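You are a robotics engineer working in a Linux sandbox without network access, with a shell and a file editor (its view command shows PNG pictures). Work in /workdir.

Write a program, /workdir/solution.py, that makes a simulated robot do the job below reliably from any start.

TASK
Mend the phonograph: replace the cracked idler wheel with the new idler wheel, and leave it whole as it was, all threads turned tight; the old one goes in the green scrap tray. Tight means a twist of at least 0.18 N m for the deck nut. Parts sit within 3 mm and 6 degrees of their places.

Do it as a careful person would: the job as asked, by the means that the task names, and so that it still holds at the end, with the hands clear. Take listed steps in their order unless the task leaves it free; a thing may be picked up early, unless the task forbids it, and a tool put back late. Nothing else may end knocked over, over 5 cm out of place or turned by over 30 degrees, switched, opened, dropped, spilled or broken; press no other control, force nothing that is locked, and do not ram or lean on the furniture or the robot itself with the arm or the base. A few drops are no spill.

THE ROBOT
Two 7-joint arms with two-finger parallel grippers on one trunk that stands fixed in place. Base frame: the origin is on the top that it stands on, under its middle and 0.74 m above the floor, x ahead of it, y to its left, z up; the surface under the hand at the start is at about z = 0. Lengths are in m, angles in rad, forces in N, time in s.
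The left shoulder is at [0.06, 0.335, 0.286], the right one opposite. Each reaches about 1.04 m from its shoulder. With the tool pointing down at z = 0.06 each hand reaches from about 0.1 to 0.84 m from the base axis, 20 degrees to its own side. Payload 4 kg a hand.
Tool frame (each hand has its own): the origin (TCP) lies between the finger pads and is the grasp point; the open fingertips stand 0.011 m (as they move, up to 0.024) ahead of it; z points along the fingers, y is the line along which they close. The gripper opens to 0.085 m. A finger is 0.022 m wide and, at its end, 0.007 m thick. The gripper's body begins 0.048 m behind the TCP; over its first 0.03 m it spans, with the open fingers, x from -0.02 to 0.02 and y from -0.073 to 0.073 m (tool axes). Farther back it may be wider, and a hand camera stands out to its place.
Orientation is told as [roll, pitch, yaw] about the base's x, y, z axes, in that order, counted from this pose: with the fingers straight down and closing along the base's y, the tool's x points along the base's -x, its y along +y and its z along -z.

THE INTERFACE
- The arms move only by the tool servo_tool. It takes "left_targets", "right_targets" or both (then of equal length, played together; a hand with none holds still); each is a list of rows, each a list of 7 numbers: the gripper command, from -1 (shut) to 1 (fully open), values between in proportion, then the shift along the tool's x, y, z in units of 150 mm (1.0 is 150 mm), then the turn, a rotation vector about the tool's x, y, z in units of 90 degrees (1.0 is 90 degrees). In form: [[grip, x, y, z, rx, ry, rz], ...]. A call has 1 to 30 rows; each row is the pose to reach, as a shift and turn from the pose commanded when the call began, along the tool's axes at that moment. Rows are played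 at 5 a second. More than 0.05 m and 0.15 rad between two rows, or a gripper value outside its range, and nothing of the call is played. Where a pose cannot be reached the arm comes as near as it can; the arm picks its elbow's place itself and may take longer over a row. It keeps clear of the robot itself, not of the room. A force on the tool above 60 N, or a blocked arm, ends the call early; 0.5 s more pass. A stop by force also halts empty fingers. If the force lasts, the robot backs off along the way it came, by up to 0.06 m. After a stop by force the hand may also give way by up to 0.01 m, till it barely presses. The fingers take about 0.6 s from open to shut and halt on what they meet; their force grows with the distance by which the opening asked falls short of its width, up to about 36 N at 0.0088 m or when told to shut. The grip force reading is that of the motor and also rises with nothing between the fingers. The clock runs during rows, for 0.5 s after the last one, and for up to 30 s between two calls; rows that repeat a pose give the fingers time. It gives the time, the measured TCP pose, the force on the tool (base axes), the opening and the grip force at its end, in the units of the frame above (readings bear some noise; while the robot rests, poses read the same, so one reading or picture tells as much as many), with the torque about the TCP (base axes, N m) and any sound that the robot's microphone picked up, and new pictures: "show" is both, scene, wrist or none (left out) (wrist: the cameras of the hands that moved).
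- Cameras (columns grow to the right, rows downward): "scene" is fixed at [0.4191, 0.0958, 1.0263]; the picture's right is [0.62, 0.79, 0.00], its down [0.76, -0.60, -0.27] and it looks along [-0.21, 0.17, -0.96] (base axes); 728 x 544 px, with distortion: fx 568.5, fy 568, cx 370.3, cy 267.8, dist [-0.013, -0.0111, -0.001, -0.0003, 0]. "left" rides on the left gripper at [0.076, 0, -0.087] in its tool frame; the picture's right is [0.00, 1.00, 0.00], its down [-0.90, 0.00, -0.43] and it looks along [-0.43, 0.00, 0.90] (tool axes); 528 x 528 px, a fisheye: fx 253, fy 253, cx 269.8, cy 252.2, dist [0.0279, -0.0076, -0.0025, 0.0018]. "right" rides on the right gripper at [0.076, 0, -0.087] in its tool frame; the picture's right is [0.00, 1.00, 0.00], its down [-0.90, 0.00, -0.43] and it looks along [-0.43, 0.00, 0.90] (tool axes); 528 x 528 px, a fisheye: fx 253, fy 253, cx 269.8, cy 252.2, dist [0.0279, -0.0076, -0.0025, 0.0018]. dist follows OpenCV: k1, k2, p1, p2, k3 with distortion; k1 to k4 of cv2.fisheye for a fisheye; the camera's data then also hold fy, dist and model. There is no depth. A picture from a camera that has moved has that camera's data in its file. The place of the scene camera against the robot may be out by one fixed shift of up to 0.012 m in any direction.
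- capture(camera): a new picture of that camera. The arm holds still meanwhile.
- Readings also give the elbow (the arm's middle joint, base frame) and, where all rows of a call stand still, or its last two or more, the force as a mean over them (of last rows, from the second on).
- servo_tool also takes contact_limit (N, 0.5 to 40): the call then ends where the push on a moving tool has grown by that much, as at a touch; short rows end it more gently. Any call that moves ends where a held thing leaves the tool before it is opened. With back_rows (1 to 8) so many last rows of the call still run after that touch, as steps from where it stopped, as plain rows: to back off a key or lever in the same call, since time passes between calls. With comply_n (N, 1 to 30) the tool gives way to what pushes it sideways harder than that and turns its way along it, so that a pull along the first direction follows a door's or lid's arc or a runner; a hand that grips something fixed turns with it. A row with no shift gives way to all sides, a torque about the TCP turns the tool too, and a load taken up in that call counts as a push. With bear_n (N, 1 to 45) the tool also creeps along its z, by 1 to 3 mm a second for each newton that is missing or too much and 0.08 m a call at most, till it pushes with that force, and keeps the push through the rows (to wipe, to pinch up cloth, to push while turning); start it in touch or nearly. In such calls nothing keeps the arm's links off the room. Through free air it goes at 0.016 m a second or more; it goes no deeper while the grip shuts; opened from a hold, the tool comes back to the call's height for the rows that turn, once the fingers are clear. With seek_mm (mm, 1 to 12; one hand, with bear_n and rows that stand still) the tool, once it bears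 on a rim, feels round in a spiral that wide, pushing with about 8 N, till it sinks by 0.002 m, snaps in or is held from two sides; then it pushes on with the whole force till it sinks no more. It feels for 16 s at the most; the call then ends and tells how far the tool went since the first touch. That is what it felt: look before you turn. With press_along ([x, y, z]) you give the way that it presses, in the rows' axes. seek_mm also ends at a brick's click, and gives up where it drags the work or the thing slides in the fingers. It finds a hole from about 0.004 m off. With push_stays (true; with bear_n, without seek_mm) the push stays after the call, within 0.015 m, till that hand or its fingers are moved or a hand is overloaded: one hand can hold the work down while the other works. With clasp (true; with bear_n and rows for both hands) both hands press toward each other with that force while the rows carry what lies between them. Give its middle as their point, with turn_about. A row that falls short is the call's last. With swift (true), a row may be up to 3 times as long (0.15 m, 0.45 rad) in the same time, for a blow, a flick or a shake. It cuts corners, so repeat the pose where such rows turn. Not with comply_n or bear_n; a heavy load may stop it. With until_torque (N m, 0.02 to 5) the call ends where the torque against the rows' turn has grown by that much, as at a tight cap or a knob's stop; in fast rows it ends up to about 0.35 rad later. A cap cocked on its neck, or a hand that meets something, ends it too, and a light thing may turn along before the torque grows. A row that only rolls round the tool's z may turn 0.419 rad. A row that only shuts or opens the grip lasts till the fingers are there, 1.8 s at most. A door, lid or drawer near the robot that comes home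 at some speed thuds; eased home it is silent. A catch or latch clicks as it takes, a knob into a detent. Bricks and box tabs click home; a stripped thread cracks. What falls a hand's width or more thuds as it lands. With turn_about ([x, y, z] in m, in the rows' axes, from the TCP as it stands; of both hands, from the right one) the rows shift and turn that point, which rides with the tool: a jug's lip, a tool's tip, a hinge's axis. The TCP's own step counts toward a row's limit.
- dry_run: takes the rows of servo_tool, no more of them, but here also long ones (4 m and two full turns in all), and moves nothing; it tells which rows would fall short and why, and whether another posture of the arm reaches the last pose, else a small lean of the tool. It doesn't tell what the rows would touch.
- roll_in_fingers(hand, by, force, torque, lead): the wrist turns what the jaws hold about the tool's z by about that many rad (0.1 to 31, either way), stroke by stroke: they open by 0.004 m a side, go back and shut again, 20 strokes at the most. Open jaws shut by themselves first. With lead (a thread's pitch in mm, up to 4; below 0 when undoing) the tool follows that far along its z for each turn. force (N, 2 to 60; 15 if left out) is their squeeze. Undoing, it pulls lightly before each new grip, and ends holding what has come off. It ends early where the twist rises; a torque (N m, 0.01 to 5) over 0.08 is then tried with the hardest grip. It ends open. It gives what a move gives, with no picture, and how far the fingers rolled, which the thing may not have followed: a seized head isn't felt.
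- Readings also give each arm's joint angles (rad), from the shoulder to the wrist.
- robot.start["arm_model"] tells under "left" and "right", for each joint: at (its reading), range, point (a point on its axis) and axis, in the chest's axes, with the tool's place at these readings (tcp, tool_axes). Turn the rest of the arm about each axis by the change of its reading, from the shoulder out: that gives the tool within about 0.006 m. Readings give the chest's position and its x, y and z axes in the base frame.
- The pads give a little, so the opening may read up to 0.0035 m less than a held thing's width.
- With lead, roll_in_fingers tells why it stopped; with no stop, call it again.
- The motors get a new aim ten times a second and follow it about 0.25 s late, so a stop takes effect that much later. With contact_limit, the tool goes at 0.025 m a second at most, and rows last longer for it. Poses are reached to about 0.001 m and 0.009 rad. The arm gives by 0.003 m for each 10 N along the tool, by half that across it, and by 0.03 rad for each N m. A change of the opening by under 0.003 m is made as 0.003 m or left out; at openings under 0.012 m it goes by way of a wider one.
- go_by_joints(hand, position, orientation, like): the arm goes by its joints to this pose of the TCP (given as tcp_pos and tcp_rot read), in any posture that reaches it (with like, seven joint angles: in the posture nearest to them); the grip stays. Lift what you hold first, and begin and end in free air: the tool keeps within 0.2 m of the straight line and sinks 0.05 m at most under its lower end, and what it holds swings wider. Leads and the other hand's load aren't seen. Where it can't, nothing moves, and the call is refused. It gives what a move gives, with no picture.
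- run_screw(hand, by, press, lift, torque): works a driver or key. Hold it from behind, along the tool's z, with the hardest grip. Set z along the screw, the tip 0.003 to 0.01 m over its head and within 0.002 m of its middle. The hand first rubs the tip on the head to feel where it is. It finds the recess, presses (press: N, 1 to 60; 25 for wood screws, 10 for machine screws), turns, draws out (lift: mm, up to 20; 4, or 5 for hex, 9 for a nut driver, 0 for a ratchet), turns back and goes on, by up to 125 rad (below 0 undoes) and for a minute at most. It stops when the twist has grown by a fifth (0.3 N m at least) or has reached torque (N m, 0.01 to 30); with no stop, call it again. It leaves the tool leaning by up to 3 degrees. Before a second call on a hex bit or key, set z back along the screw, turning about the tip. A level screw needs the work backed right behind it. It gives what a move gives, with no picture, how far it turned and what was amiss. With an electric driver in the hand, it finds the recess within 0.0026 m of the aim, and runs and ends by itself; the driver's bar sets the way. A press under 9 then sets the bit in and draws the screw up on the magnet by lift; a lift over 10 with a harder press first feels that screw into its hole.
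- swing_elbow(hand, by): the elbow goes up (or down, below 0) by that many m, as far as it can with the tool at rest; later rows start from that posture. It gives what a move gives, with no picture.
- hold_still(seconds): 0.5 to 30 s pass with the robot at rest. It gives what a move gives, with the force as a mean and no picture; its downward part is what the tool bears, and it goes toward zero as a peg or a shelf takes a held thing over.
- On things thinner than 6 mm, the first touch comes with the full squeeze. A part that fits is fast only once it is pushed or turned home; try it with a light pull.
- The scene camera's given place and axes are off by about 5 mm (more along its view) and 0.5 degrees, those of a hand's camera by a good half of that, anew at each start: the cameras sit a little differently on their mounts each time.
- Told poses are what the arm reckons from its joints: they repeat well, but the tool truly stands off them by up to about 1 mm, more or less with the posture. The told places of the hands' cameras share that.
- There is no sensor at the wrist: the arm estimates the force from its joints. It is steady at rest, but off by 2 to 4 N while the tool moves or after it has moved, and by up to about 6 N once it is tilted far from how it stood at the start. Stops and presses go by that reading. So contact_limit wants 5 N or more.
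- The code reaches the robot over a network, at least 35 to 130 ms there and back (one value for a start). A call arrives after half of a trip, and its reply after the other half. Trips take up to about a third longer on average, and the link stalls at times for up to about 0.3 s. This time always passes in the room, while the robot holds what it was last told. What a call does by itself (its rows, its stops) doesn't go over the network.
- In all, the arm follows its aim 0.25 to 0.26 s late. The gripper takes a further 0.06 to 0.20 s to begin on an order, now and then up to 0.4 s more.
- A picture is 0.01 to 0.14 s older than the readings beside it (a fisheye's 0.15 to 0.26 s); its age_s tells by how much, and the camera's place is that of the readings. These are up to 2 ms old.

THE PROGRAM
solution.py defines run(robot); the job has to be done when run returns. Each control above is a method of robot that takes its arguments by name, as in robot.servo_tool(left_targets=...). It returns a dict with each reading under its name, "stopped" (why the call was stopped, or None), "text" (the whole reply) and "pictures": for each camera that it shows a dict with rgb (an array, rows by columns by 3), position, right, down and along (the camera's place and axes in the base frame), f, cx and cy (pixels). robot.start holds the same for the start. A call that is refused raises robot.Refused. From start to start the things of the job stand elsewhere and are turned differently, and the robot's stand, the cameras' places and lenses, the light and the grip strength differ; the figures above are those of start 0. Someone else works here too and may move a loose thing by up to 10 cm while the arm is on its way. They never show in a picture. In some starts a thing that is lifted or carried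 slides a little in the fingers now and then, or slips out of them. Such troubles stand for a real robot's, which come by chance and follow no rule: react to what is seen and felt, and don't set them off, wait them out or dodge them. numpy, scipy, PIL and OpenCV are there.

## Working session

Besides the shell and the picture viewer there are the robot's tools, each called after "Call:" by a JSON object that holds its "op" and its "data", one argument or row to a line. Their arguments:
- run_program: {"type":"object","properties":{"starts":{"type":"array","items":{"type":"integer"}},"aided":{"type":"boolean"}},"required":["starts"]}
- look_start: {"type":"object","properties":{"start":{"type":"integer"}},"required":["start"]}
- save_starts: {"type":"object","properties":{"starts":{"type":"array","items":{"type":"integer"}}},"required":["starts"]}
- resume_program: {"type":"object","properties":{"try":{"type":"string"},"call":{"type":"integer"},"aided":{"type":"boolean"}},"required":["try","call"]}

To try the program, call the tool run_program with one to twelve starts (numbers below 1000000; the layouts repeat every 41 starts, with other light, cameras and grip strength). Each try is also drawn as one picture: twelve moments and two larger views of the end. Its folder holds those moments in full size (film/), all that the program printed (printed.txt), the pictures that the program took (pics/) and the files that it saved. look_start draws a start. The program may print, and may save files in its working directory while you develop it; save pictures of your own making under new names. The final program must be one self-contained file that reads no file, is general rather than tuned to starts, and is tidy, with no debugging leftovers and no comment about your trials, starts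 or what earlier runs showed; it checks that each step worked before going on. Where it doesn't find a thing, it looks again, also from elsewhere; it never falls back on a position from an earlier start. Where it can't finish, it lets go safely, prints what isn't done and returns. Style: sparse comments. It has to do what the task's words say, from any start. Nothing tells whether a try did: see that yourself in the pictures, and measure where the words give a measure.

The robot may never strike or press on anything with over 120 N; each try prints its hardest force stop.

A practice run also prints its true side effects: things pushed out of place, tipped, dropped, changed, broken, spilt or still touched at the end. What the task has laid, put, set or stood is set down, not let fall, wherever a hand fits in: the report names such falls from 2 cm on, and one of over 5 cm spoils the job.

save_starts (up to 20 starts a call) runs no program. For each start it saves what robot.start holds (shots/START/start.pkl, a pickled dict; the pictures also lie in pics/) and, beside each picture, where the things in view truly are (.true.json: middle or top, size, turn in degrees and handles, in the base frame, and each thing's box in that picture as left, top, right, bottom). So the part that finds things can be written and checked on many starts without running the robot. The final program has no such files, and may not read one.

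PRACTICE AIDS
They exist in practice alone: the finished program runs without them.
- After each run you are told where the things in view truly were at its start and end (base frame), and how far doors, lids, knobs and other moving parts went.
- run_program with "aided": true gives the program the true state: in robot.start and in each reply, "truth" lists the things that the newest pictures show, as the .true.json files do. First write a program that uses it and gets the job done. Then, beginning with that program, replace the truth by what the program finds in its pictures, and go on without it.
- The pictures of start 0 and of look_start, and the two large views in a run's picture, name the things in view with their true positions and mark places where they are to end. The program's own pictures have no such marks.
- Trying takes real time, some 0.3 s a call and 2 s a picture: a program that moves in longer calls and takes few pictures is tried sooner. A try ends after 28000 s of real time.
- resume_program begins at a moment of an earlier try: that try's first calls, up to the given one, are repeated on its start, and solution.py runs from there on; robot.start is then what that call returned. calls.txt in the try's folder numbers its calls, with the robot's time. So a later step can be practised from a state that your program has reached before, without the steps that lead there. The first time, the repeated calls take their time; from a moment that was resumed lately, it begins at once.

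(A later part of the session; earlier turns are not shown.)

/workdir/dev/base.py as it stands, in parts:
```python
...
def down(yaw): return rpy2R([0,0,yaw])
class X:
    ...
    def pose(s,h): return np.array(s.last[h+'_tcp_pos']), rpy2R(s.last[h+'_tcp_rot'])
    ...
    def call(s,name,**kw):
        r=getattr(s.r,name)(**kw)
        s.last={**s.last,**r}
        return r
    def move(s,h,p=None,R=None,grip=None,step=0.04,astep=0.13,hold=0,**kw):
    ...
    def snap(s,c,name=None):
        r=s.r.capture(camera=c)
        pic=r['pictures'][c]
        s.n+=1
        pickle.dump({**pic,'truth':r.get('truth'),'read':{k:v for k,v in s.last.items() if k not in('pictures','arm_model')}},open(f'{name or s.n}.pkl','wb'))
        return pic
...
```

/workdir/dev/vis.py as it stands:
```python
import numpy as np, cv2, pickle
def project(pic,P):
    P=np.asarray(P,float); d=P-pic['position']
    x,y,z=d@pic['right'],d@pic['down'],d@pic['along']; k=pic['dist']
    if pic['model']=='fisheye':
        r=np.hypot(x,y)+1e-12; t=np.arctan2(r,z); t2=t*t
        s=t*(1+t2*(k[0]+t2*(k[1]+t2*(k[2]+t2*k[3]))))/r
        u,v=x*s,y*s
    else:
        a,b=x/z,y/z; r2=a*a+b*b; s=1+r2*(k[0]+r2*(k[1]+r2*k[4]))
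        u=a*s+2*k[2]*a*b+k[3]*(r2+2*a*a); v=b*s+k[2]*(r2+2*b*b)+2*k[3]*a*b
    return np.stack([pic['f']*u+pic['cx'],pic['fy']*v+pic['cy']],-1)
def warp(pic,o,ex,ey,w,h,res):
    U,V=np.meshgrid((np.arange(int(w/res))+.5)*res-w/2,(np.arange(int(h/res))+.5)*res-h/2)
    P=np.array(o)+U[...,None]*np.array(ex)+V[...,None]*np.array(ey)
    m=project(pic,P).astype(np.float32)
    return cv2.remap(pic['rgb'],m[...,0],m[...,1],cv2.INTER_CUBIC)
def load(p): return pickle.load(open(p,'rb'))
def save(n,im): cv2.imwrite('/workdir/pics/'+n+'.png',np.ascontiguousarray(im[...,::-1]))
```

View /workdir/pics/a.png

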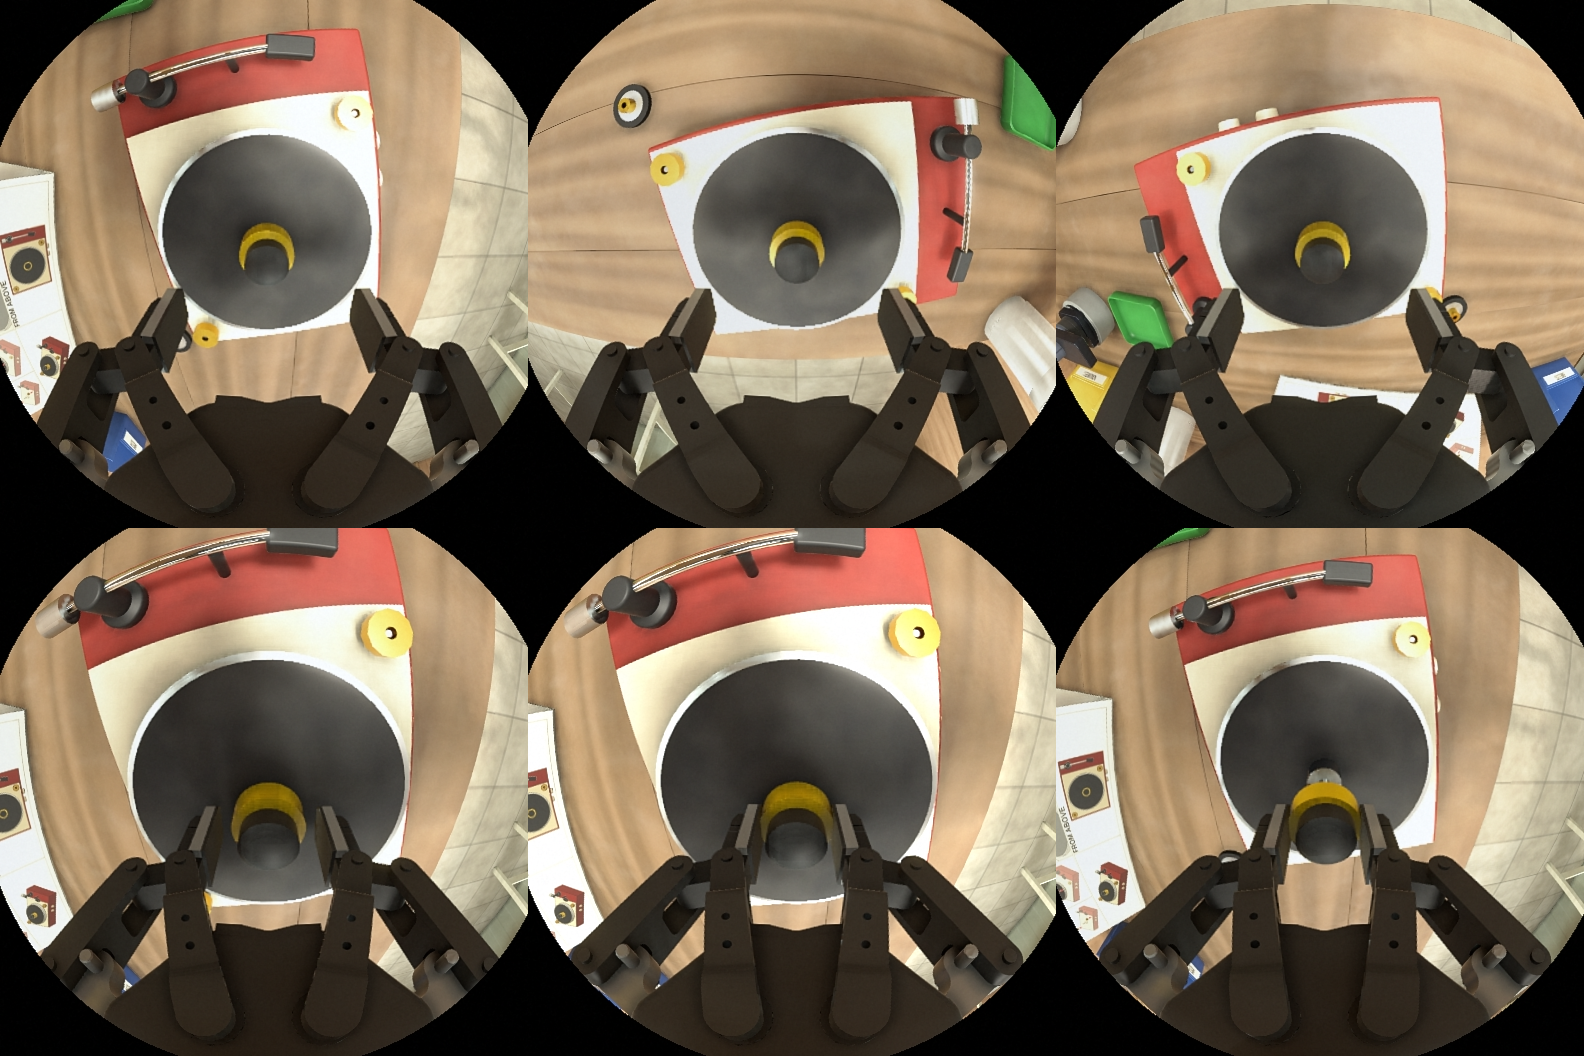

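```bash
cd /workdir && python3 -c "
import sys; sys.path.insert(0,'dev')
from vis import *
ims=[]
for s in (3,0,1,6,7,26,29,34,38):
    st=load(f'shots/{s}/start.pkl'); p=st['pictures']['scene']
    im=warp(p,[0.3,0,0],[0,-1,0],[-1,0,0],1.8,1.5,.003).copy()
    for k in range(-8,10,2):
        for j in range(-4,11,2):
            cv2.circle(im,(int((0.9-k/10)/.003),int((1.05-j/10)/.003)),2 if (k or j) else 5,(255,255,0),-1)
    cv2.putText(im,str(s),(5,20),0,.7,(0,255,255),2)
    ims.append(im)
save('a',np.vstack([np.hstack(ims[i:i+3]) for i in (0,3,6)]))
"
```

```text
(no output)
```

View /workdir/pics/a.png

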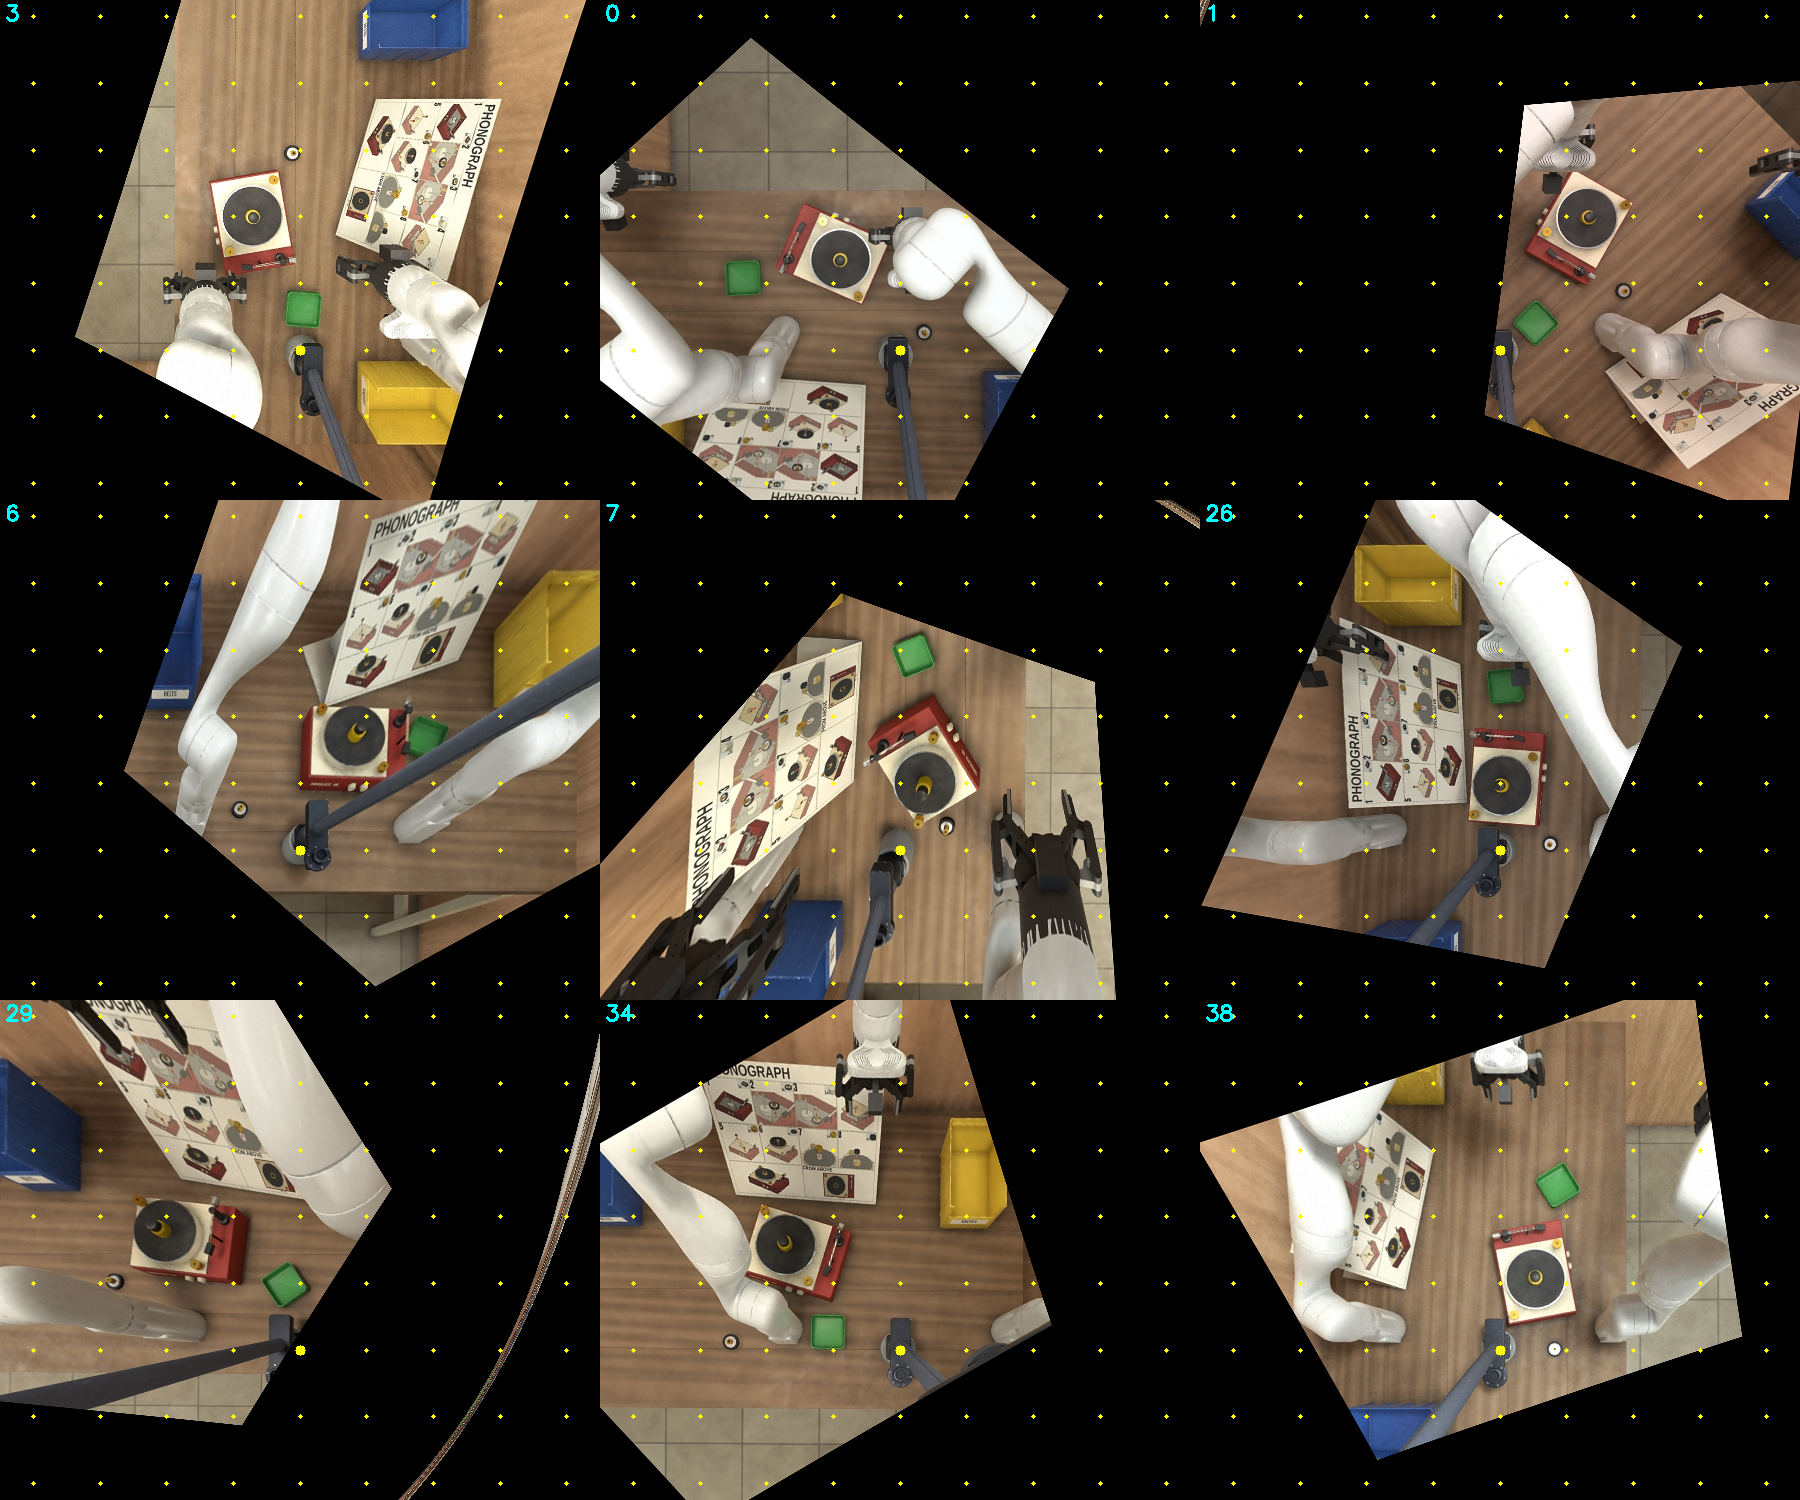

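```bash
cd /workdir && cat >> dev/base.py <<'E'
def G(w): return float(np.clip(w/0.085*2-1,-1,1))
def tip(w): return 0.011+np.sqrt(0.0571**2-(w/2-0.005)**2)-0.0435
def extra(x):
    t=x.last['text'].split('\n')
    keep=[l for l in t if not l.startswith(('time_s','left_','right_','chest','left joints','right joints'))]
    if keep: print('   >>',' | '.join(keep)[:600])
def fine(x,h,p,R=None):
    p=np.array(p,float)
    x.move(h,p,R,hold=1)
    for _ in range(2):
        e=p-x.pose(h)[0]
        if np.linalg.norm(e)<0.0004: break
        x.move(h,x.cmd[h][0]+e,hold=1)
def short(x,tag,h):
    L=x.last
    print(tag,L.get('time_s'),L[h+'_tcp_pos'],L[h+'_tcp_rot'],'F',L[h+'_ft_force'],'T',L[h+'_wrist_torque'],'w',L[h+'_grip_width'],'gf',L[h+'_grasp_force'],L['stopped'] or '')
    extra(x)
def pick(x,h,c,ztip,w,zup,yaw=0,op=0.014):
    z=ztip+tip(w)
    x.move(h,[*x.cmd[h][0][:2],max(zup,x.cmd[h][0][2])])
    x.move(h,[*c,zup],down(yaw),grip=G(w+op))
    fine(x,h,[*c,z+0.025]); x.snap(h)
    x.move(h,x.cmd[h][0]-[0,0,0.025],contact_limit=8); short(x,'at',h)
    x.move(h,grip=-1); short(x,'shut',h)
    return z
def lift(x,h,dz,zup):
    x.move(h,x.cmd[h][0]+[0,0,dz],step=0.003); short(x,'lift',h)
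    x.move(h,[*x.cmd[h][0][:2],zup]); short(x,'up',h); x.snap(h)
def put(x,h,c,z,w,zup,yaw=0):
    x.move(h,[*c,zup],down(yaw)); x.move(h,[*c,z+0.012]); short(x,'over',h)
    x.move(h,[*c,z-0.006],step=0.002,contact_limit=6); short(x,'down',h); x.snap(h)
    x.move(h,grip=G(w+0.016)); x.move(h,[*c,z+0.04]); x.snap(h); x.move(h,[*c,zup])
E
cat > dev/e3.py <<'E'
def run(robot):
    x=X(robot); h='left'
    c=np.array([0.417,0.161]); 
    x.move('right',[0.3,-0.3,0.42])
    x.move(h,[*c,0.18],down(0))
    print('CAP'); z=pick(x,h,c,0.098,0.029,0.17); lift(x,h,0.02,0.16); put(x,h,[0.55,0.33],z-0.096,0.029,0.16)
    print('RING'); z=pick(x,h,c,0.081,0.038,0.17); lift(x,h,0.035,0.16); put(x,h,[0.46,0.33],z-0.078,0.038,0.16)
    print('PLATTER'); z=pick(x,h,c,0.080,0.024,0.17); lift(x,h,0.05,0.17); put(x,h,[0.68,0.25],z-0.062,0.024,0.17)
    x.move(h,[*c,0.17],grip=1); x.snap(h); x.snap('scene')
    print('NUT'); n=np.array([0.516,0.1]); z=pick(x,h,n,0.062,0.026,0.17)
    for k in range(4):
        r=x.call('roll_in_fingers',hand=h,by=-12.0,force=30,torque=0.5,lead=-1.0); short(x,'roll',h); x.snap(h)
        print({k:v for k,v in r.items() if k not in('text','pictures','truth') and not k.startswith(('left','right','chest'))})
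        if r['left_grasp_force']>5: break
E
cat dev/base.py dev/e3.py > solution.py
```

```text
(no output)
```

Call:
{"op": "run_program", "data": {
  "starts": [3],
  "aided": true
}}

```text
start 3: the program ran to its end; ended at 292 s after 78 calls; force stops 0; side effects: rp nut1 is still touched; picture: runs/006_start3/film.png
truly, at the start (base frame, m): phonograph case middle [0.392, 0.161, 0.053], turned -170.0 degrees; new idler wheel middle [0.591, 0.03, 0.009], turned 20.0 degrees; deck plate middle [0.417, 0.161, 0.064], turned -170.0 degrees; turntable platter middle [0.417, 0.161, 0.079], turned -170.0 degrees; singles adaptor ring middle [0.417, 0.161, 0.086], turned -170.0 degrees; deck nut middle [0.516, 0.1, 0.067], turned -170.0 degrees; deck nut middle [0.318, 0.222, 0.067], turned -170.0 degrees; spindle cap middle [0.417, 0.161, 0.104], turned -170.0 degrees; green scrap tray top [0.132, 0.0, 0.004], turned -5.0 degrees; leaflet middle [0.523, -0.249, 0.133], turned 164.0 degrees; scrap tray middle [0.132, 0.0, 0.011], turned 175.0 degrees
truly, at the end (base frame, m): phonograph case middle [0.392, 0.161, 0.053], turned -170.0 degrees; new idler wheel middle [0.591, 0.03, 0.009], turned 20.0 degrees; deck plate middle [0.417, 0.161, 0.064], turned -170.0 degrees; turntable platter middle [0.68, 0.25, 0.017], turned -170.0 degrees; singles adaptor ring middle [0.46, 0.331, 0.008], turned -170.0 degrees; deck nut middle [0.516, 0.1, 0.077], turned 16.0 degrees; deck nut middle [0.318, 0.222, 0.067], turned -170.0 degrees; spindle cap middle [0.55, 0.33, 0.008], turned -170.0 degrees; green scrap tray top [0.132, 0.0, 0.004], turned -5.0 degrees; leaflet middle [0.523, -0.249, 0.133], turned 164.0 degrees; scrap tray middle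 [0.132, 0.0, 0.011], turned 175.0 degrees
row 9 (left hand): the force on the tool changed by as much as was asked; the commanded pose now lies on the row's line, as far along as the tool got
PLATTER
at 54.8 [0.4165, 0.1617, 0.1045] [0.002, 0.0, 0.0] F [0.0, 1.6, 0.3] T [-0.24, 0.07, 0.02] w 0.038 gf 0.1 
shut 56.0 [0.4176, 0.1609, 0.1049] [0.0, -0.002, 0.0] F [-0.1, -1.7, 0.2] T [-0.1, 0.0, -0.11] w 0.0238 gf 39.5 
lift 59.9 [0.4177, 0.1618, 0.1552] [0.002, -0.002, 0.0] F [0.5, 0.5, -3.4] T [-0.18, 0.12, -0.27] w 0.0238 gf 40.0 
up 60.7 [0.417, 0.1615, 0.1689] [0.002, 0.0, 0.0] F [-1.0, 1.3, -3.7] T [-0.24, -0.13, -0.33] w 0.0238 gf 39.7 
over 64.0 [0.6806, 0.2499, 0.053] [0.002, -0.002, 0.0] F [-0.3, 0.5, -2.9] T [-0.15, -0.01, -0.12] w 0.0238 gf 39.9 
down 66.2 [0.6801, 0.2498, 0.0428] [0.0, 0.0, -0.001] F [0.1, -0.1, -3.6] T [-0.2, 0.03, 0.0] w 0.0238 gf 40.0 stopped in row 8 (left hand): the force on the tool changed by as much as was asked; the commanded pose now lies on the row's line, as far along as the tool got
   >> stopped in row 8 (left hand): the force on the tool changed by as much as was asked; the commanded pose now lies on the row's line, as far along as the tool got
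NUT
at 78.8 [0.5156, 0.0998, 0.0865] [-0.002, 0.004, -0.002] F [-1.0, 0.9, 0.9] T [-0.14, -0.14, 0.01] w 0.0396 gf 0.0 
shut 79.7 [0.5156, 0.0994, 0.0868] [-0.002, 0.004, -0.002] F [-0.5, -0.8, 0.9] T [-0.17, -0.23, -0.11] w 0.0257 gf 39.5 
roll 141.2 [0.5162, 0.0993, 0.0887] [0.005, 0.002, 2.578] F [-0.4, -0.6, -0.9] T [-0.06, 0.03, -0.01] w 0.038 gf 0.0 
   >> fingers rolled: -12.008 | strokes: 5
{'stopped': None, 'time_s': 141.2, 'fingers rolled': -12.008, 'strokes': 5}
roll 200.7 [0.5162, 0.0994, 0.0905] [-0.015, -0.002, -1.131] F [-0.4, 0.0, -0.4] T [-0.08, -0.11, -0.15] w 0.038 gf 0.1 
   >> fingers rolled: -12.008 | strokes: 5
{'stopped': None, 'time_s': 200.7, 'fingers rolled': -12.008, 'strokes': 5}
roll 270.0 [0.5162, 0.0998, 0.0934] [-0.014, -0.015, -1.686] F [-1.1, 0.5, 0.0] T [-0.16, -0.17, -0.09] w 0.038 gf 0.1 
   >> fingers rolled: -12.008 | strokes: 5
{'stopped': None, 'time_s': 270.0, 'fingers rolled': -12.008, 'strokes': 5}
roll 291.6 [0.5163, 0.0996, 0.0988] [-0.018, 0.009, -0.117] F [-0.6, 0.0, -0.9] T [-0.02, -0.02, -0.21] w 0.0241 gf 39.7 it has come off its thread and is still held
   >> fingers rolled: -4.712 | strokes: 3 | stopped: it has come off its thread and is still held
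{'stopped': 'it has come off its thread and is still held', 'time_s': 291.6, 'fingers rolled': -4.712, 'strokes': 3}
```

```bash
cd /workdir && grep -v '>> stopped in row' runs/006_start3/printed.txt | cut -c1-130 | head -14; ls runs/006_start3; sed -n 55,80p runs/006_start3/calls.txt | tr '\n' ';'; python3 -c "
import sys; sys.path.insert(0,'dev')
from vis import *
ims=[load(f'runs/006_start3/{i}.pkl')['rgb'] for i in (2,5,6,9,10,13,15,19,11)]
save('a',np.vstack([np.hstack(ims[i:i+3]) for i in (0,3,6)]))
"
```

```text
CAP
at 11.6 [0.4171, 0.1613, 0.121] [0.0, 0.002, 0.002] F [-0.3, -0.2, -0.4] T [-0.01, 0.06, 0.05] w 0.0429 gf 0.0 
shut 13.1 [0.4169, 0.1605, 0.1222] [-0.003, 0.002, 0.0] F [-1.0, -2.1, 2.1] T [0.04, 0.15, -0.11] w 0.0284 gf 40.0 
lift 15.0 [0.4166, 0.1609, 0.1417] [-0.003, 0.0, 0.0] F [-0.6, 0.7, -0.8] T [-0.22, -0.03, -0.29] w 0.0284 gf 39.8 
   >> heard: pop
up 15.8 [0.4168, 0.1613, 0.1605] [-0.002, 0.0, 0.0] F [-0.6, -0.9, -0.3] T [0.1, -0.12, -0.29] w 0.0284 gf 39.7 
over 18.9 [0.5496, 0.3298, 0.038] [-0.003, 0.0, 0.0] F [-1.0, 0.0, 0.2] T [0.02, -0.01, 0.02] w 0.0284 gf 39.3 
down 21.4 [0.5501, 0.3296, 0.0258] [-0.003, 0.0, 0.0] F [-0.1, 1.0, 0.7] T [-0.26, 0.17, -0.01] w 0.0284 gf 40.1 stopped in row 9 
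RING
at 31.8 [0.4173, 0.1609, 0.1034] [-0.002, 0.0, 0.0] F [0.3, 0.0, 0.0] T [-0.12, 0.03, 0.05] w 0.0525 gf 0.1 
shut 32.9 [0.4172, 0.1609, 0.1035] [0.005, -0.002, 0.0] F [0.2, -0.3, 0.4] T [-0.11, 0.04, -0.05] w 0.0373 gf 39.7 
lift 35.9 [0.4174, 0.1611, 0.139] [0.005, -0.002, 0.0] F [-0.9, 0.5, 0.3] T [-0.21, -0.07, -0.24] w 0.0373 gf 39.5 
up 36.6 [0.4174, 0.1612, 0.1597] [0.005, -0.002, 0.002] F [-1.1, 0.2, -0.6] T [0.0, -0.17, -0.22] w 0.0373 gf 39.7 
over 41.1 [0.46, 0.3302, 0.038] [0.002, -0.002, 0.0] F [0.1, 0.8, 0.3] T [-0.17, 0.06, -0.06] w 0.0373 gf 39.4 
1.pkl
10.pkl
11.pkl
12.pkl
13.pkl
14.pkl
15.pkl
16.pkl
17.pkl
18.pkl
19.pkl
2.pkl
3.pkl
4.pkl
5.pkl
6.pkl
7.pkl
8.pkl
9.pkl
calls.txt
film
film.png
pics
printed.txt
solution.py
55 66.2 s capture;56 67.2 s servo_tool;57 68.1 s servo_tool;58 68.1 s capture;59 69.3 s servo_tool;60 71.3 s servo_tool;61 71.3 s capture;62 71.4 s capture;63 72.1 s servo_tool;64 74.0 s servo_tool;65 75.2 s servo_tool;66 76.2 s servo_tool;67 77.1 s servo_tool;68 77.2 s capture;69 78.8 s servo_tool;70 79.7 s servo_tool;71 141.2 s roll_in_fingers;72 141.3 s capture;73 200.7 s roll_in_fingers;74 200.7 s capture;75 270.0 s roll_in_fingers;76 270.1 s capture;77 291.6 s roll_in_fingers;78 291.6 s capture;
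```

View /workdir/pics/a.png

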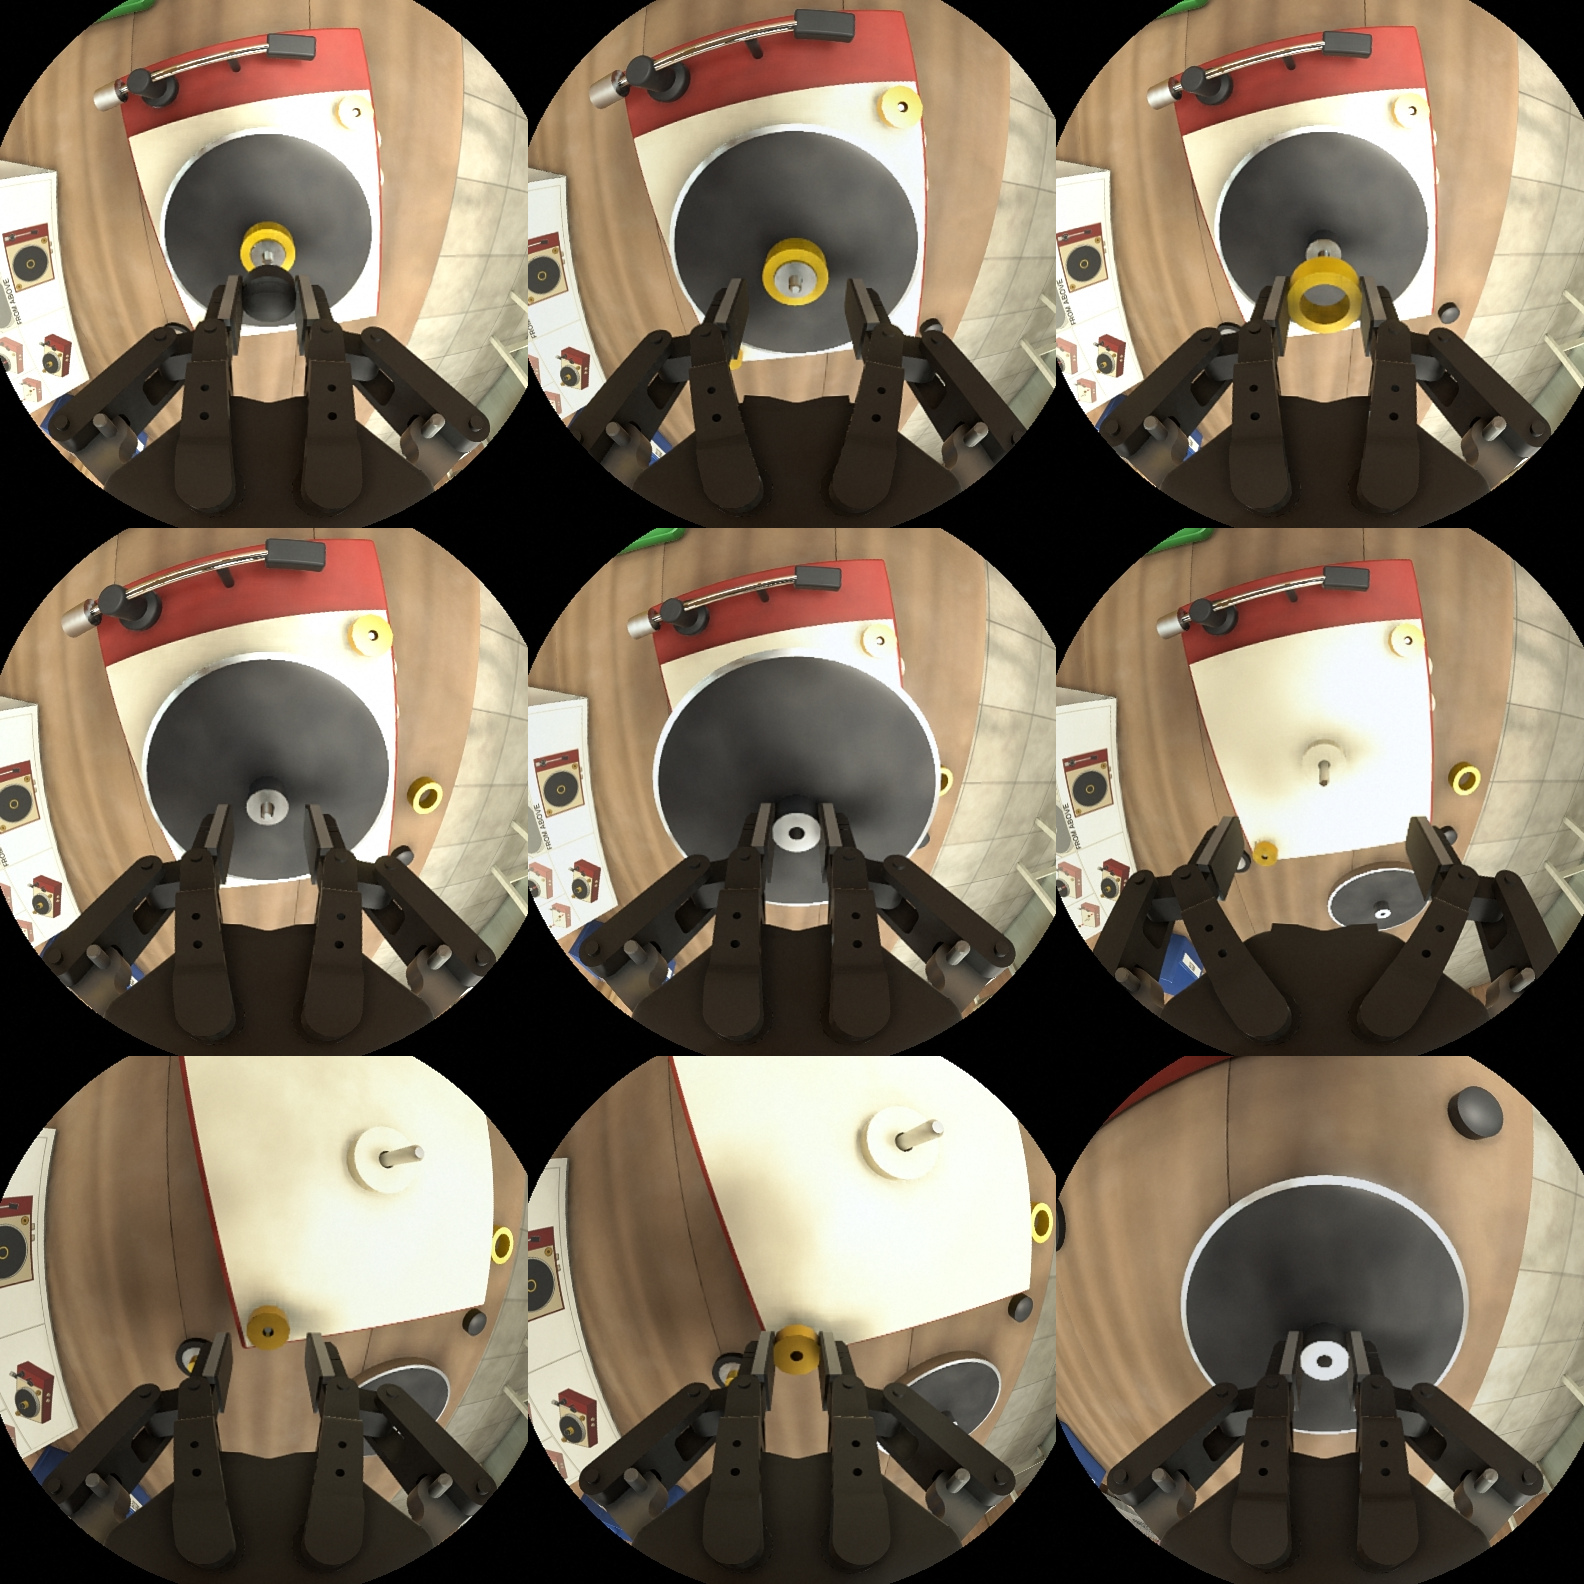

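```bash
cd /workdir && cat > dev/e4.py <<'E'
def run(robot):
    x=X(robot); h='left'; x.grip[h]=-1
    c=np.array([0.417,0.161]); 
    x.move(h,x.cmd[h][0]+[0,0,0.05]); 
    put(x,h,[0.37,0.34],0.0868-0.059,0.026,0.15)
    print('NUT'); n=np.array([0.318,0.222]); z=pick(x,h,n,0.062,0.026,0.17)
    for k in range(4):
        r=x.call('roll_in_fingers',hand=h,by=-31.0,force=30,lead=-1.5); short(x,'roll',h); x.snap(h)
        if r['left_grasp_force']>5: break
    x.cmd[h]=x.pose(h)
    x.move(h,x.cmd[h][0]+[0,0,0.05]); 
    put(x,h,[0.29,0.34],z-0.059,0.026,0.15)
    for yaw in (-1.2,1.2):
        x.move(h,[*c,0.16],down(yaw),grip=1); x.snap(h)
    print('DECK'); z=pick(x,h,c,0.061,0.032,0.16); lift(x,h,0.06,0.17); put(x,h,[0.72,-0.0],z-0.055,0.032,0.17) if 0 else None
    x.move(h,[0.3,0.55,0.2]); short(x,'away',h)
    h='right'
    x.move(h,[0.4,0.0,0.3]); 
    for yaw in (0,1.5):
        x.move(h,[*c,0.15],down(yaw),grip=1); x.snap(h)
    x.snap('scene')
E
cat dev/base.py dev/e4.py > solution.py
```

```text
(no output)
```

Call:
{"op": "resume_program", "data": {
  "try": "runs/006_start3",
  "call": 78,
  "aided": true
}}

```text
start 3: the program ran to its end; ended at 567 s after 54 calls; force stops 0; side effects: rp base on the floor; rp idler old on the floor; rp cover on the floor; rp nut2 on the floor; picture: runs/007_start3/film.png
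truly, at the start (base frame, m): phonograph case middle [0.392, 0.161, 0.053], turned -170.0 degrees; new idler wheel middle [0.591, 0.03, 0.009], turned 20.0 degrees; deck plate middle [0.417, 0.161, 0.064], turned -170.0 degrees; turntable platter middle [0.417, 0.161, 0.079], turned -170.0 degrees; singles adaptor ring middle [0.417, 0.161, 0.086], turned -170.0 degrees; deck nut middle [0.516, 0.1, 0.067], turned -170.0 degrees; deck nut middle [0.318, 0.222, 0.067], turned -170.0 degrees; spindle cap middle [0.417, 0.161, 0.104], turned -170.0 degrees; green scrap tray top [0.132, 0.0, 0.004], turned -5.0 degrees; leaflet middle [0.523, -0.249, 0.133], turned 164.0 degrees; scrap tray middle [0.132, 0.0, 0.011], turned 175.0 degrees
truly, at the end (base frame, m): phonograph case middle [0.572, 0.693, -0.687], turned -155.0 degrees; new idler wheel middle [0.591, 0.03, 0.009], turned 20.0 degrees; deck plate middle [0.866, 0.711, -0.731], turned -171.0 degrees; turntable platter middle [0.68, 0.25, 0.017], turned -170.0 degrees; singles adaptor ring middle [0.46, 0.331, 0.008], turned -170.0 degrees; deck nut middle [0.37, 0.339, 0.008], turned 23.0 degrees; deck nut middle [0.044, 1.104, -0.728], turned -41.0 degrees; spindle cap middle [0.55, 0.33, 0.008], turned -170.0 degrees; cracked idler wheel middle [0.549, 0.677, -0.706], turned -150.0 degrees; green scrap tray top [0.132, 0.0, 0.004], turned -5.0 degrees; scrap tray middle [0.132, 0.0, 0.011], turned 175.0 degrees; leaflet middle [0.523, -0.249, 0.133], turned 164.0 degrees
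over 297.4 [0.3699, 0.3391, 0.0396] [-0.002, 0.0, 0.005] F [0.1, 1.2, 0.4] T [-0.17, 0.02, -0.1] w 0.0241 gf 40.2 
down 299.4 [0.3705, 0.339, 0.029] [0.0, 0.0, 0.005] F [-0.7, 0.4, 1.0] T [-0.11, -0.04, 0.04] w 0.0241 gf 39.3 stopped in row 7 (left hand): the force on the tool changed by as much as was asked; the commanded pose now lies on the row's line, as far along as the tool got
   >> stopped in row 7 (left hand): the force on the tool changed by as much as was asked; the commanded pose now lies on the row's line, as far along as the tool got
NUT
at 310.2 [0.3175, 0.2223, 0.086] [0.003, -0.002, -0.002] F [-0.2, 0.7, 0.3] T [-0.2, 0.05, 0.05] w 0.0389 gf 0.0 
shut 311.1 [0.3177, 0.2213, 0.0862] [0.0, -0.002, -0.004] F [0.3, -3.0, -0.5] T [-0.08, 0.1, -0.09] w 0.0257 gf 39.8 
roll 381.3 [0.3176, 0.2211, 0.089] [-0.014, -0.002, 0.515] F [-0.7, -0.4, 0.1] T [0.07, -0.16, 0.08] w 0.0389 gf 0.1 
   >> fingers rolled: -13.09 | strokes: 5
roll 451.8 [0.3178, 0.2211, 0.092] [-0.005, -0.018, 0.523] F [0.4, -1.4, -0.1] T [0.12, 0.02, -0.1] w 0.0373 gf 0.0 
   >> fingers rolled: -12.566 | strokes: 5
roll 520.0 [0.3181, 0.2212, 0.1004] [0.005, -0.014, 0.522] F [-0.3, -1.4, -0.5] T [0.28, -0.02, -0.02] w 0.0241 gf 40.1 it has come off its thread and is still held
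   >> fingers rolled: -12.566 | strokes: 5 | stopped: it has come off its thread and is still held
over 527.5 [0.2918, 0.3403, 0.0474] [0.0, 0.004, 0.002] F [-1.0, -0.3, 0.6] T [-0.03, -0.1, 0.16] w 0.0 gf 30.7 
   >> left hand out of reach, approached as far as the arm can: row 3 (row 3: joint 4, 7 at its end (1 is at the shoulder); short by 0.008 m and 0.0 rad)
down 530.0 [0.2932, 0.3405, 0.0293] [0.003, 0.012, 0.002] F [-1.6, 0.2, 0.0] T [-0.04, -0.39, 0.12] w 0.0 gf 30.2 
DECK
at 548.5 [0.4168, 0.1606, 0.0848] [-0.007, 0.005, -0.412] F [0.1, 0.7, -0.1] T [-0.18, 0.03, 0.13] w 0.0465 gf 0.0 
shut 549.6 [0.4167, 0.1606, 0.0849] [-0.007, 0.004, -0.41] F [-0.1, 1.0, -0.1] T [-0.3, 0.05, 0.08] w 0.036 gf 40.1 
lift 554.2 [0.4172, 0.1613, 0.1446] [0.004, 0.004, -0.419] F [-1.4, -0.6, -23.7] T [0.54, -0.41, -0.23] w 0.036 gf 40.0 
up 554.9 [0.4167, 0.1605, 0.1767] [-0.004, 0.005, -0.417] F [-1.4, -0.4, -24.5] T [0.4, -0.19, -0.09] w 0.036 gf 39.5 
away 557.8 [0.469, 0.5677, 0.2114] [-0.002, 0.0, -0.421] F [1.3, -1.9, 0.7] T [0.19, 0.0, -0.12] w 0.0139 gf 3.9
```

```bash
cd /workdir; ls runs/007_start3 runs/007_start3/film | tr '\n' ' '; sed -n 90,115p runs/007_start3/calls.txt | tr '\n' ';'; python3 -c "
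import sys; sys.path.insert(0,'dev')
from vis import *
ims=[load(f'runs/007_start3/{i}.pkl')['rgb'] for i in (3,6,7,9,11,12)]
save('a',np.vstack([np.hstack(ims[i:i+3]) for i in (0,3)]))
for i in range(1,13):
    d=load(f'runs/007_start3/{i}.pkl'); print(i,d['read']['left_joint angles'],[(t['name'][:8],t['centre'],t['tilt']) for t in d['truth'] if 'nut' in t['name'] or 'case' in t['name']])
"
```

```text
runs/007_start3: 1.pkl 10.pkl 11.pkl 12.pkl 13.pkl 14.pkl 15.pkl 2.pkl 3.pkl 4.pkl 5.pkl 6.pkl 7.pkl 8.pkl 9.pkl calls.txt film film.png pics printed.txt solution.py  runs/007_start3/film: 00_0s.png 01_12s.png 02_23s.png 03_41s.png 04_53s.png 05_66s.png 06_77s.png 07_201s.png 08_292s.png 09_452s.png 10_548s.png 11_567s.png 90 306.7 s servo_tool;91 307.6 s servo_tool;92 308.6 s servo_tool;93 308.6 s capture;94 310.2 s servo_tool;95 311.1 s servo_tool;96 381.3 s roll_in_fingers;97 381.4 s capture;98 451.8 s roll_in_fingers;99 451.9 s capture;100 520.0 s roll_in_fingers;101 520.0 s capture;102 521.2 s servo_tool;103 522.8 s servo_tool;104 527.5 s servo_tool;105 530.0 s servo_tool;106 530.0 s capture;107 531.3 s servo_tool;108 532.3 s servo_tool;109 532.4 s capture;110 533.5 s servo_tool;111 536.1 s servo_tool;112 536.1 s capture;113 540.4 s servo_tool;114 540.5 s capture;115 541.2 s servo_tool;1 [0.468, 0.648, 0.689, 2.321, -0.963, 0.487, -2.128] [('phonogra', [0.392, 0.161, 0.053], 0), ('deck nut', [0.37, 0.339, 0.008], 1), ('deck nut', [0.318, 0.222, 0.067], 0)]
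2 [0.578, 0.557, 0.841, 2.302, -0.787, 0.593, -2.271] [('phonogra', [0.392, 0.161, 0.053], 0), ('deck nut', [0.37, 0.339, 0.008], 0), ('deck nut', [0.318, 0.222, 0.067], 0)]
3 [1.326, 0.531, 1.279, 2.346, -0.754, 0.782, -2.642] [('phonogra', [0.392, 0.161, 0.053], 0), ('deck nut', [0.37, 0.339, 0.008], 0), ('deck nut', [0.318, 0.222, 0.067], 0)]
4 [1.274, 0.609, 1.257, 2.384, -0.916, 0.771, -2.993] [('phonogra', [0.392, 0.161, 0.053], 0), ('deck nut', [0.37, 0.339, 0.008], 0), ('deck nut', [0.318, 0.222, 0.069], 0)]
5 [1.295, 0.585, 1.244, 2.382, -0.876, 0.74, -3.06] [('phonogra', [0.392, 0.161, 0.053], 0), ('deck nut', [0.37, 0.339, 0.008], 0), ('deck nut', [0.318, 0.222, 0.071], 0)]
6 [1.368, 0.667, 1.401, 2.361, -0.901, 0.873, -3.0] [('phonogra', [0.392, 0.161, 0.053], 0), ('deck nut', [0.37, 0.339, 0.008], 0), ('deck nut', [0.319, 0.222, 0.078], 1)]
7 [-0.035, 0.517, 0.014, 2.532, -0.033, 0.103, -3.063] [('phonogra', [0.392, 0.161, 0.053], 0), ('deck nut', [0.37, 0.339, 0.008], 0), ('deck nut', [0.318, 0.222, 0.073], 0)]
8 [0.026, 0.325, 0.096, 2.505, -0.099, 0.318, -2.985] [('phonogra', [0.392, 0.161, 0.053], 0), ('deck nut', [0.37, 0.339, 0.008], 0), ('deck nut', [0.318, 0.222, 0.073], 0)]
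9 [0.412, 0.384, -0.033, 1.874, 0.017, 0.895, -2.395] [('phonogra', [0.392, 0.161, 0.053], 0), ('deck nut', [0.37, 0.339, 0.008], 0), ('deck nut', [0.318, 0.222, 0.073], 0)]
10 [1.176, 1.435, 2.142, 1.911, -1.213, 2.051, -3.06] [('phonogra', [0.392, 0.161, 0.053], 0), ('deck nut', [0.37, 0.339, 0.008], 0), ('deck nut', [0.318, 0.222, 0.073], 0)]
11 [1.283, 1.227, 1.747, 1.993, -1.187, 1.592, -1.988] [('phonogra', [0.392, 0.161, 0.053], 0), ('deck nut', [0.37, 0.339, 0.008], 0), ('deck nut', [0.318, 0.222, 0.073], 0)]
12 [1.302, 1.131, 1.857, 1.902, -1.058, 1.679, -2.033] [('phonogra', [0.409, 0.158, 0.114], 25), ('deck nut', [0.37, 0.339, 0.008], 0), ('deck nut', [0.33, 0.212, 0.097], 28)]
```

View /workdir/pics/a.png

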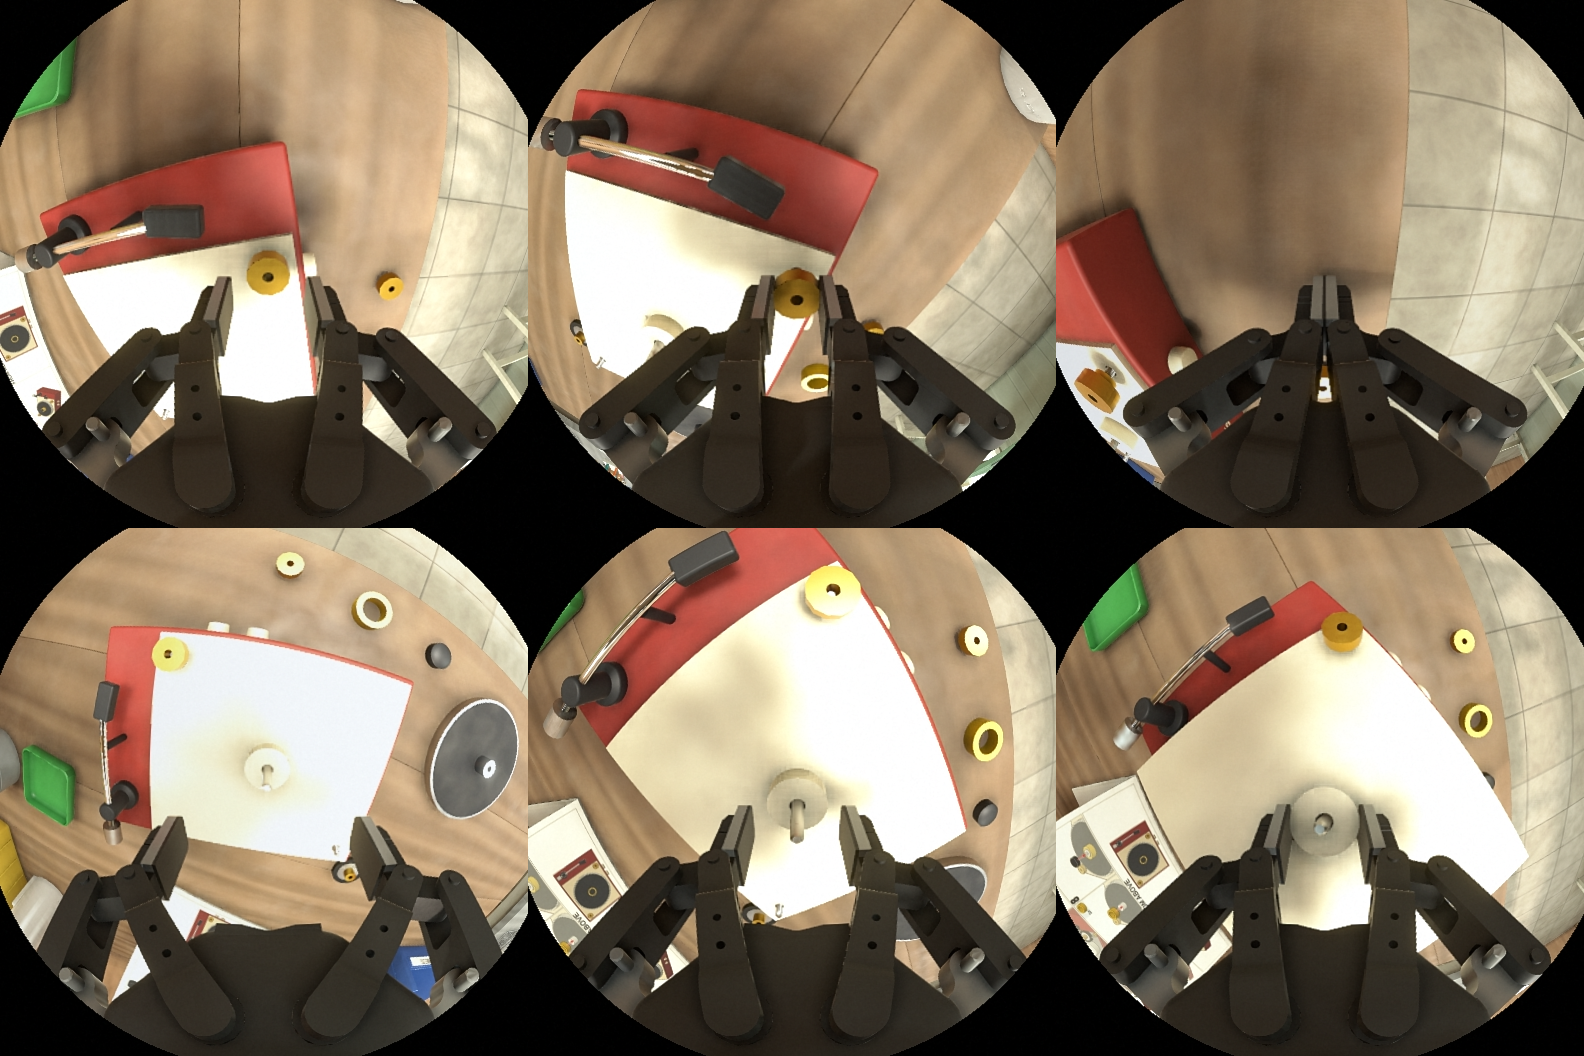

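```bash
cd /workdir && cat > dev/e5.py <<'E'
def tr(x,h,names):
    x.snap(h); d=pickle.load(open(f'{x.n}.pkl','rb'))
    print('    ',x.n,[(t['name'][:12],t['centre'],t['yaw'],t['tilt']) for t in d['truth'] if any(n in t['name'] for n in names) and 'centre' in t])
def run(robot):
    x=X(robot); h='left'; x.grip[h]=-1
    short(x,'start',h)
    for k in range(5):
        x.move(h,x.cmd[h][0]+[0,0,0.003],hold=1); short(x,'up',h); tr(x,h,['nut','case'])
    x.move(h,x.cmd[h][0]+[0,0,0.03],step=0.005); short(x,'up',h); tr(x,h,['nut','case'])
E
cat dev/base.py dev/e5.py > solution.py
```

```text
(no output)
```

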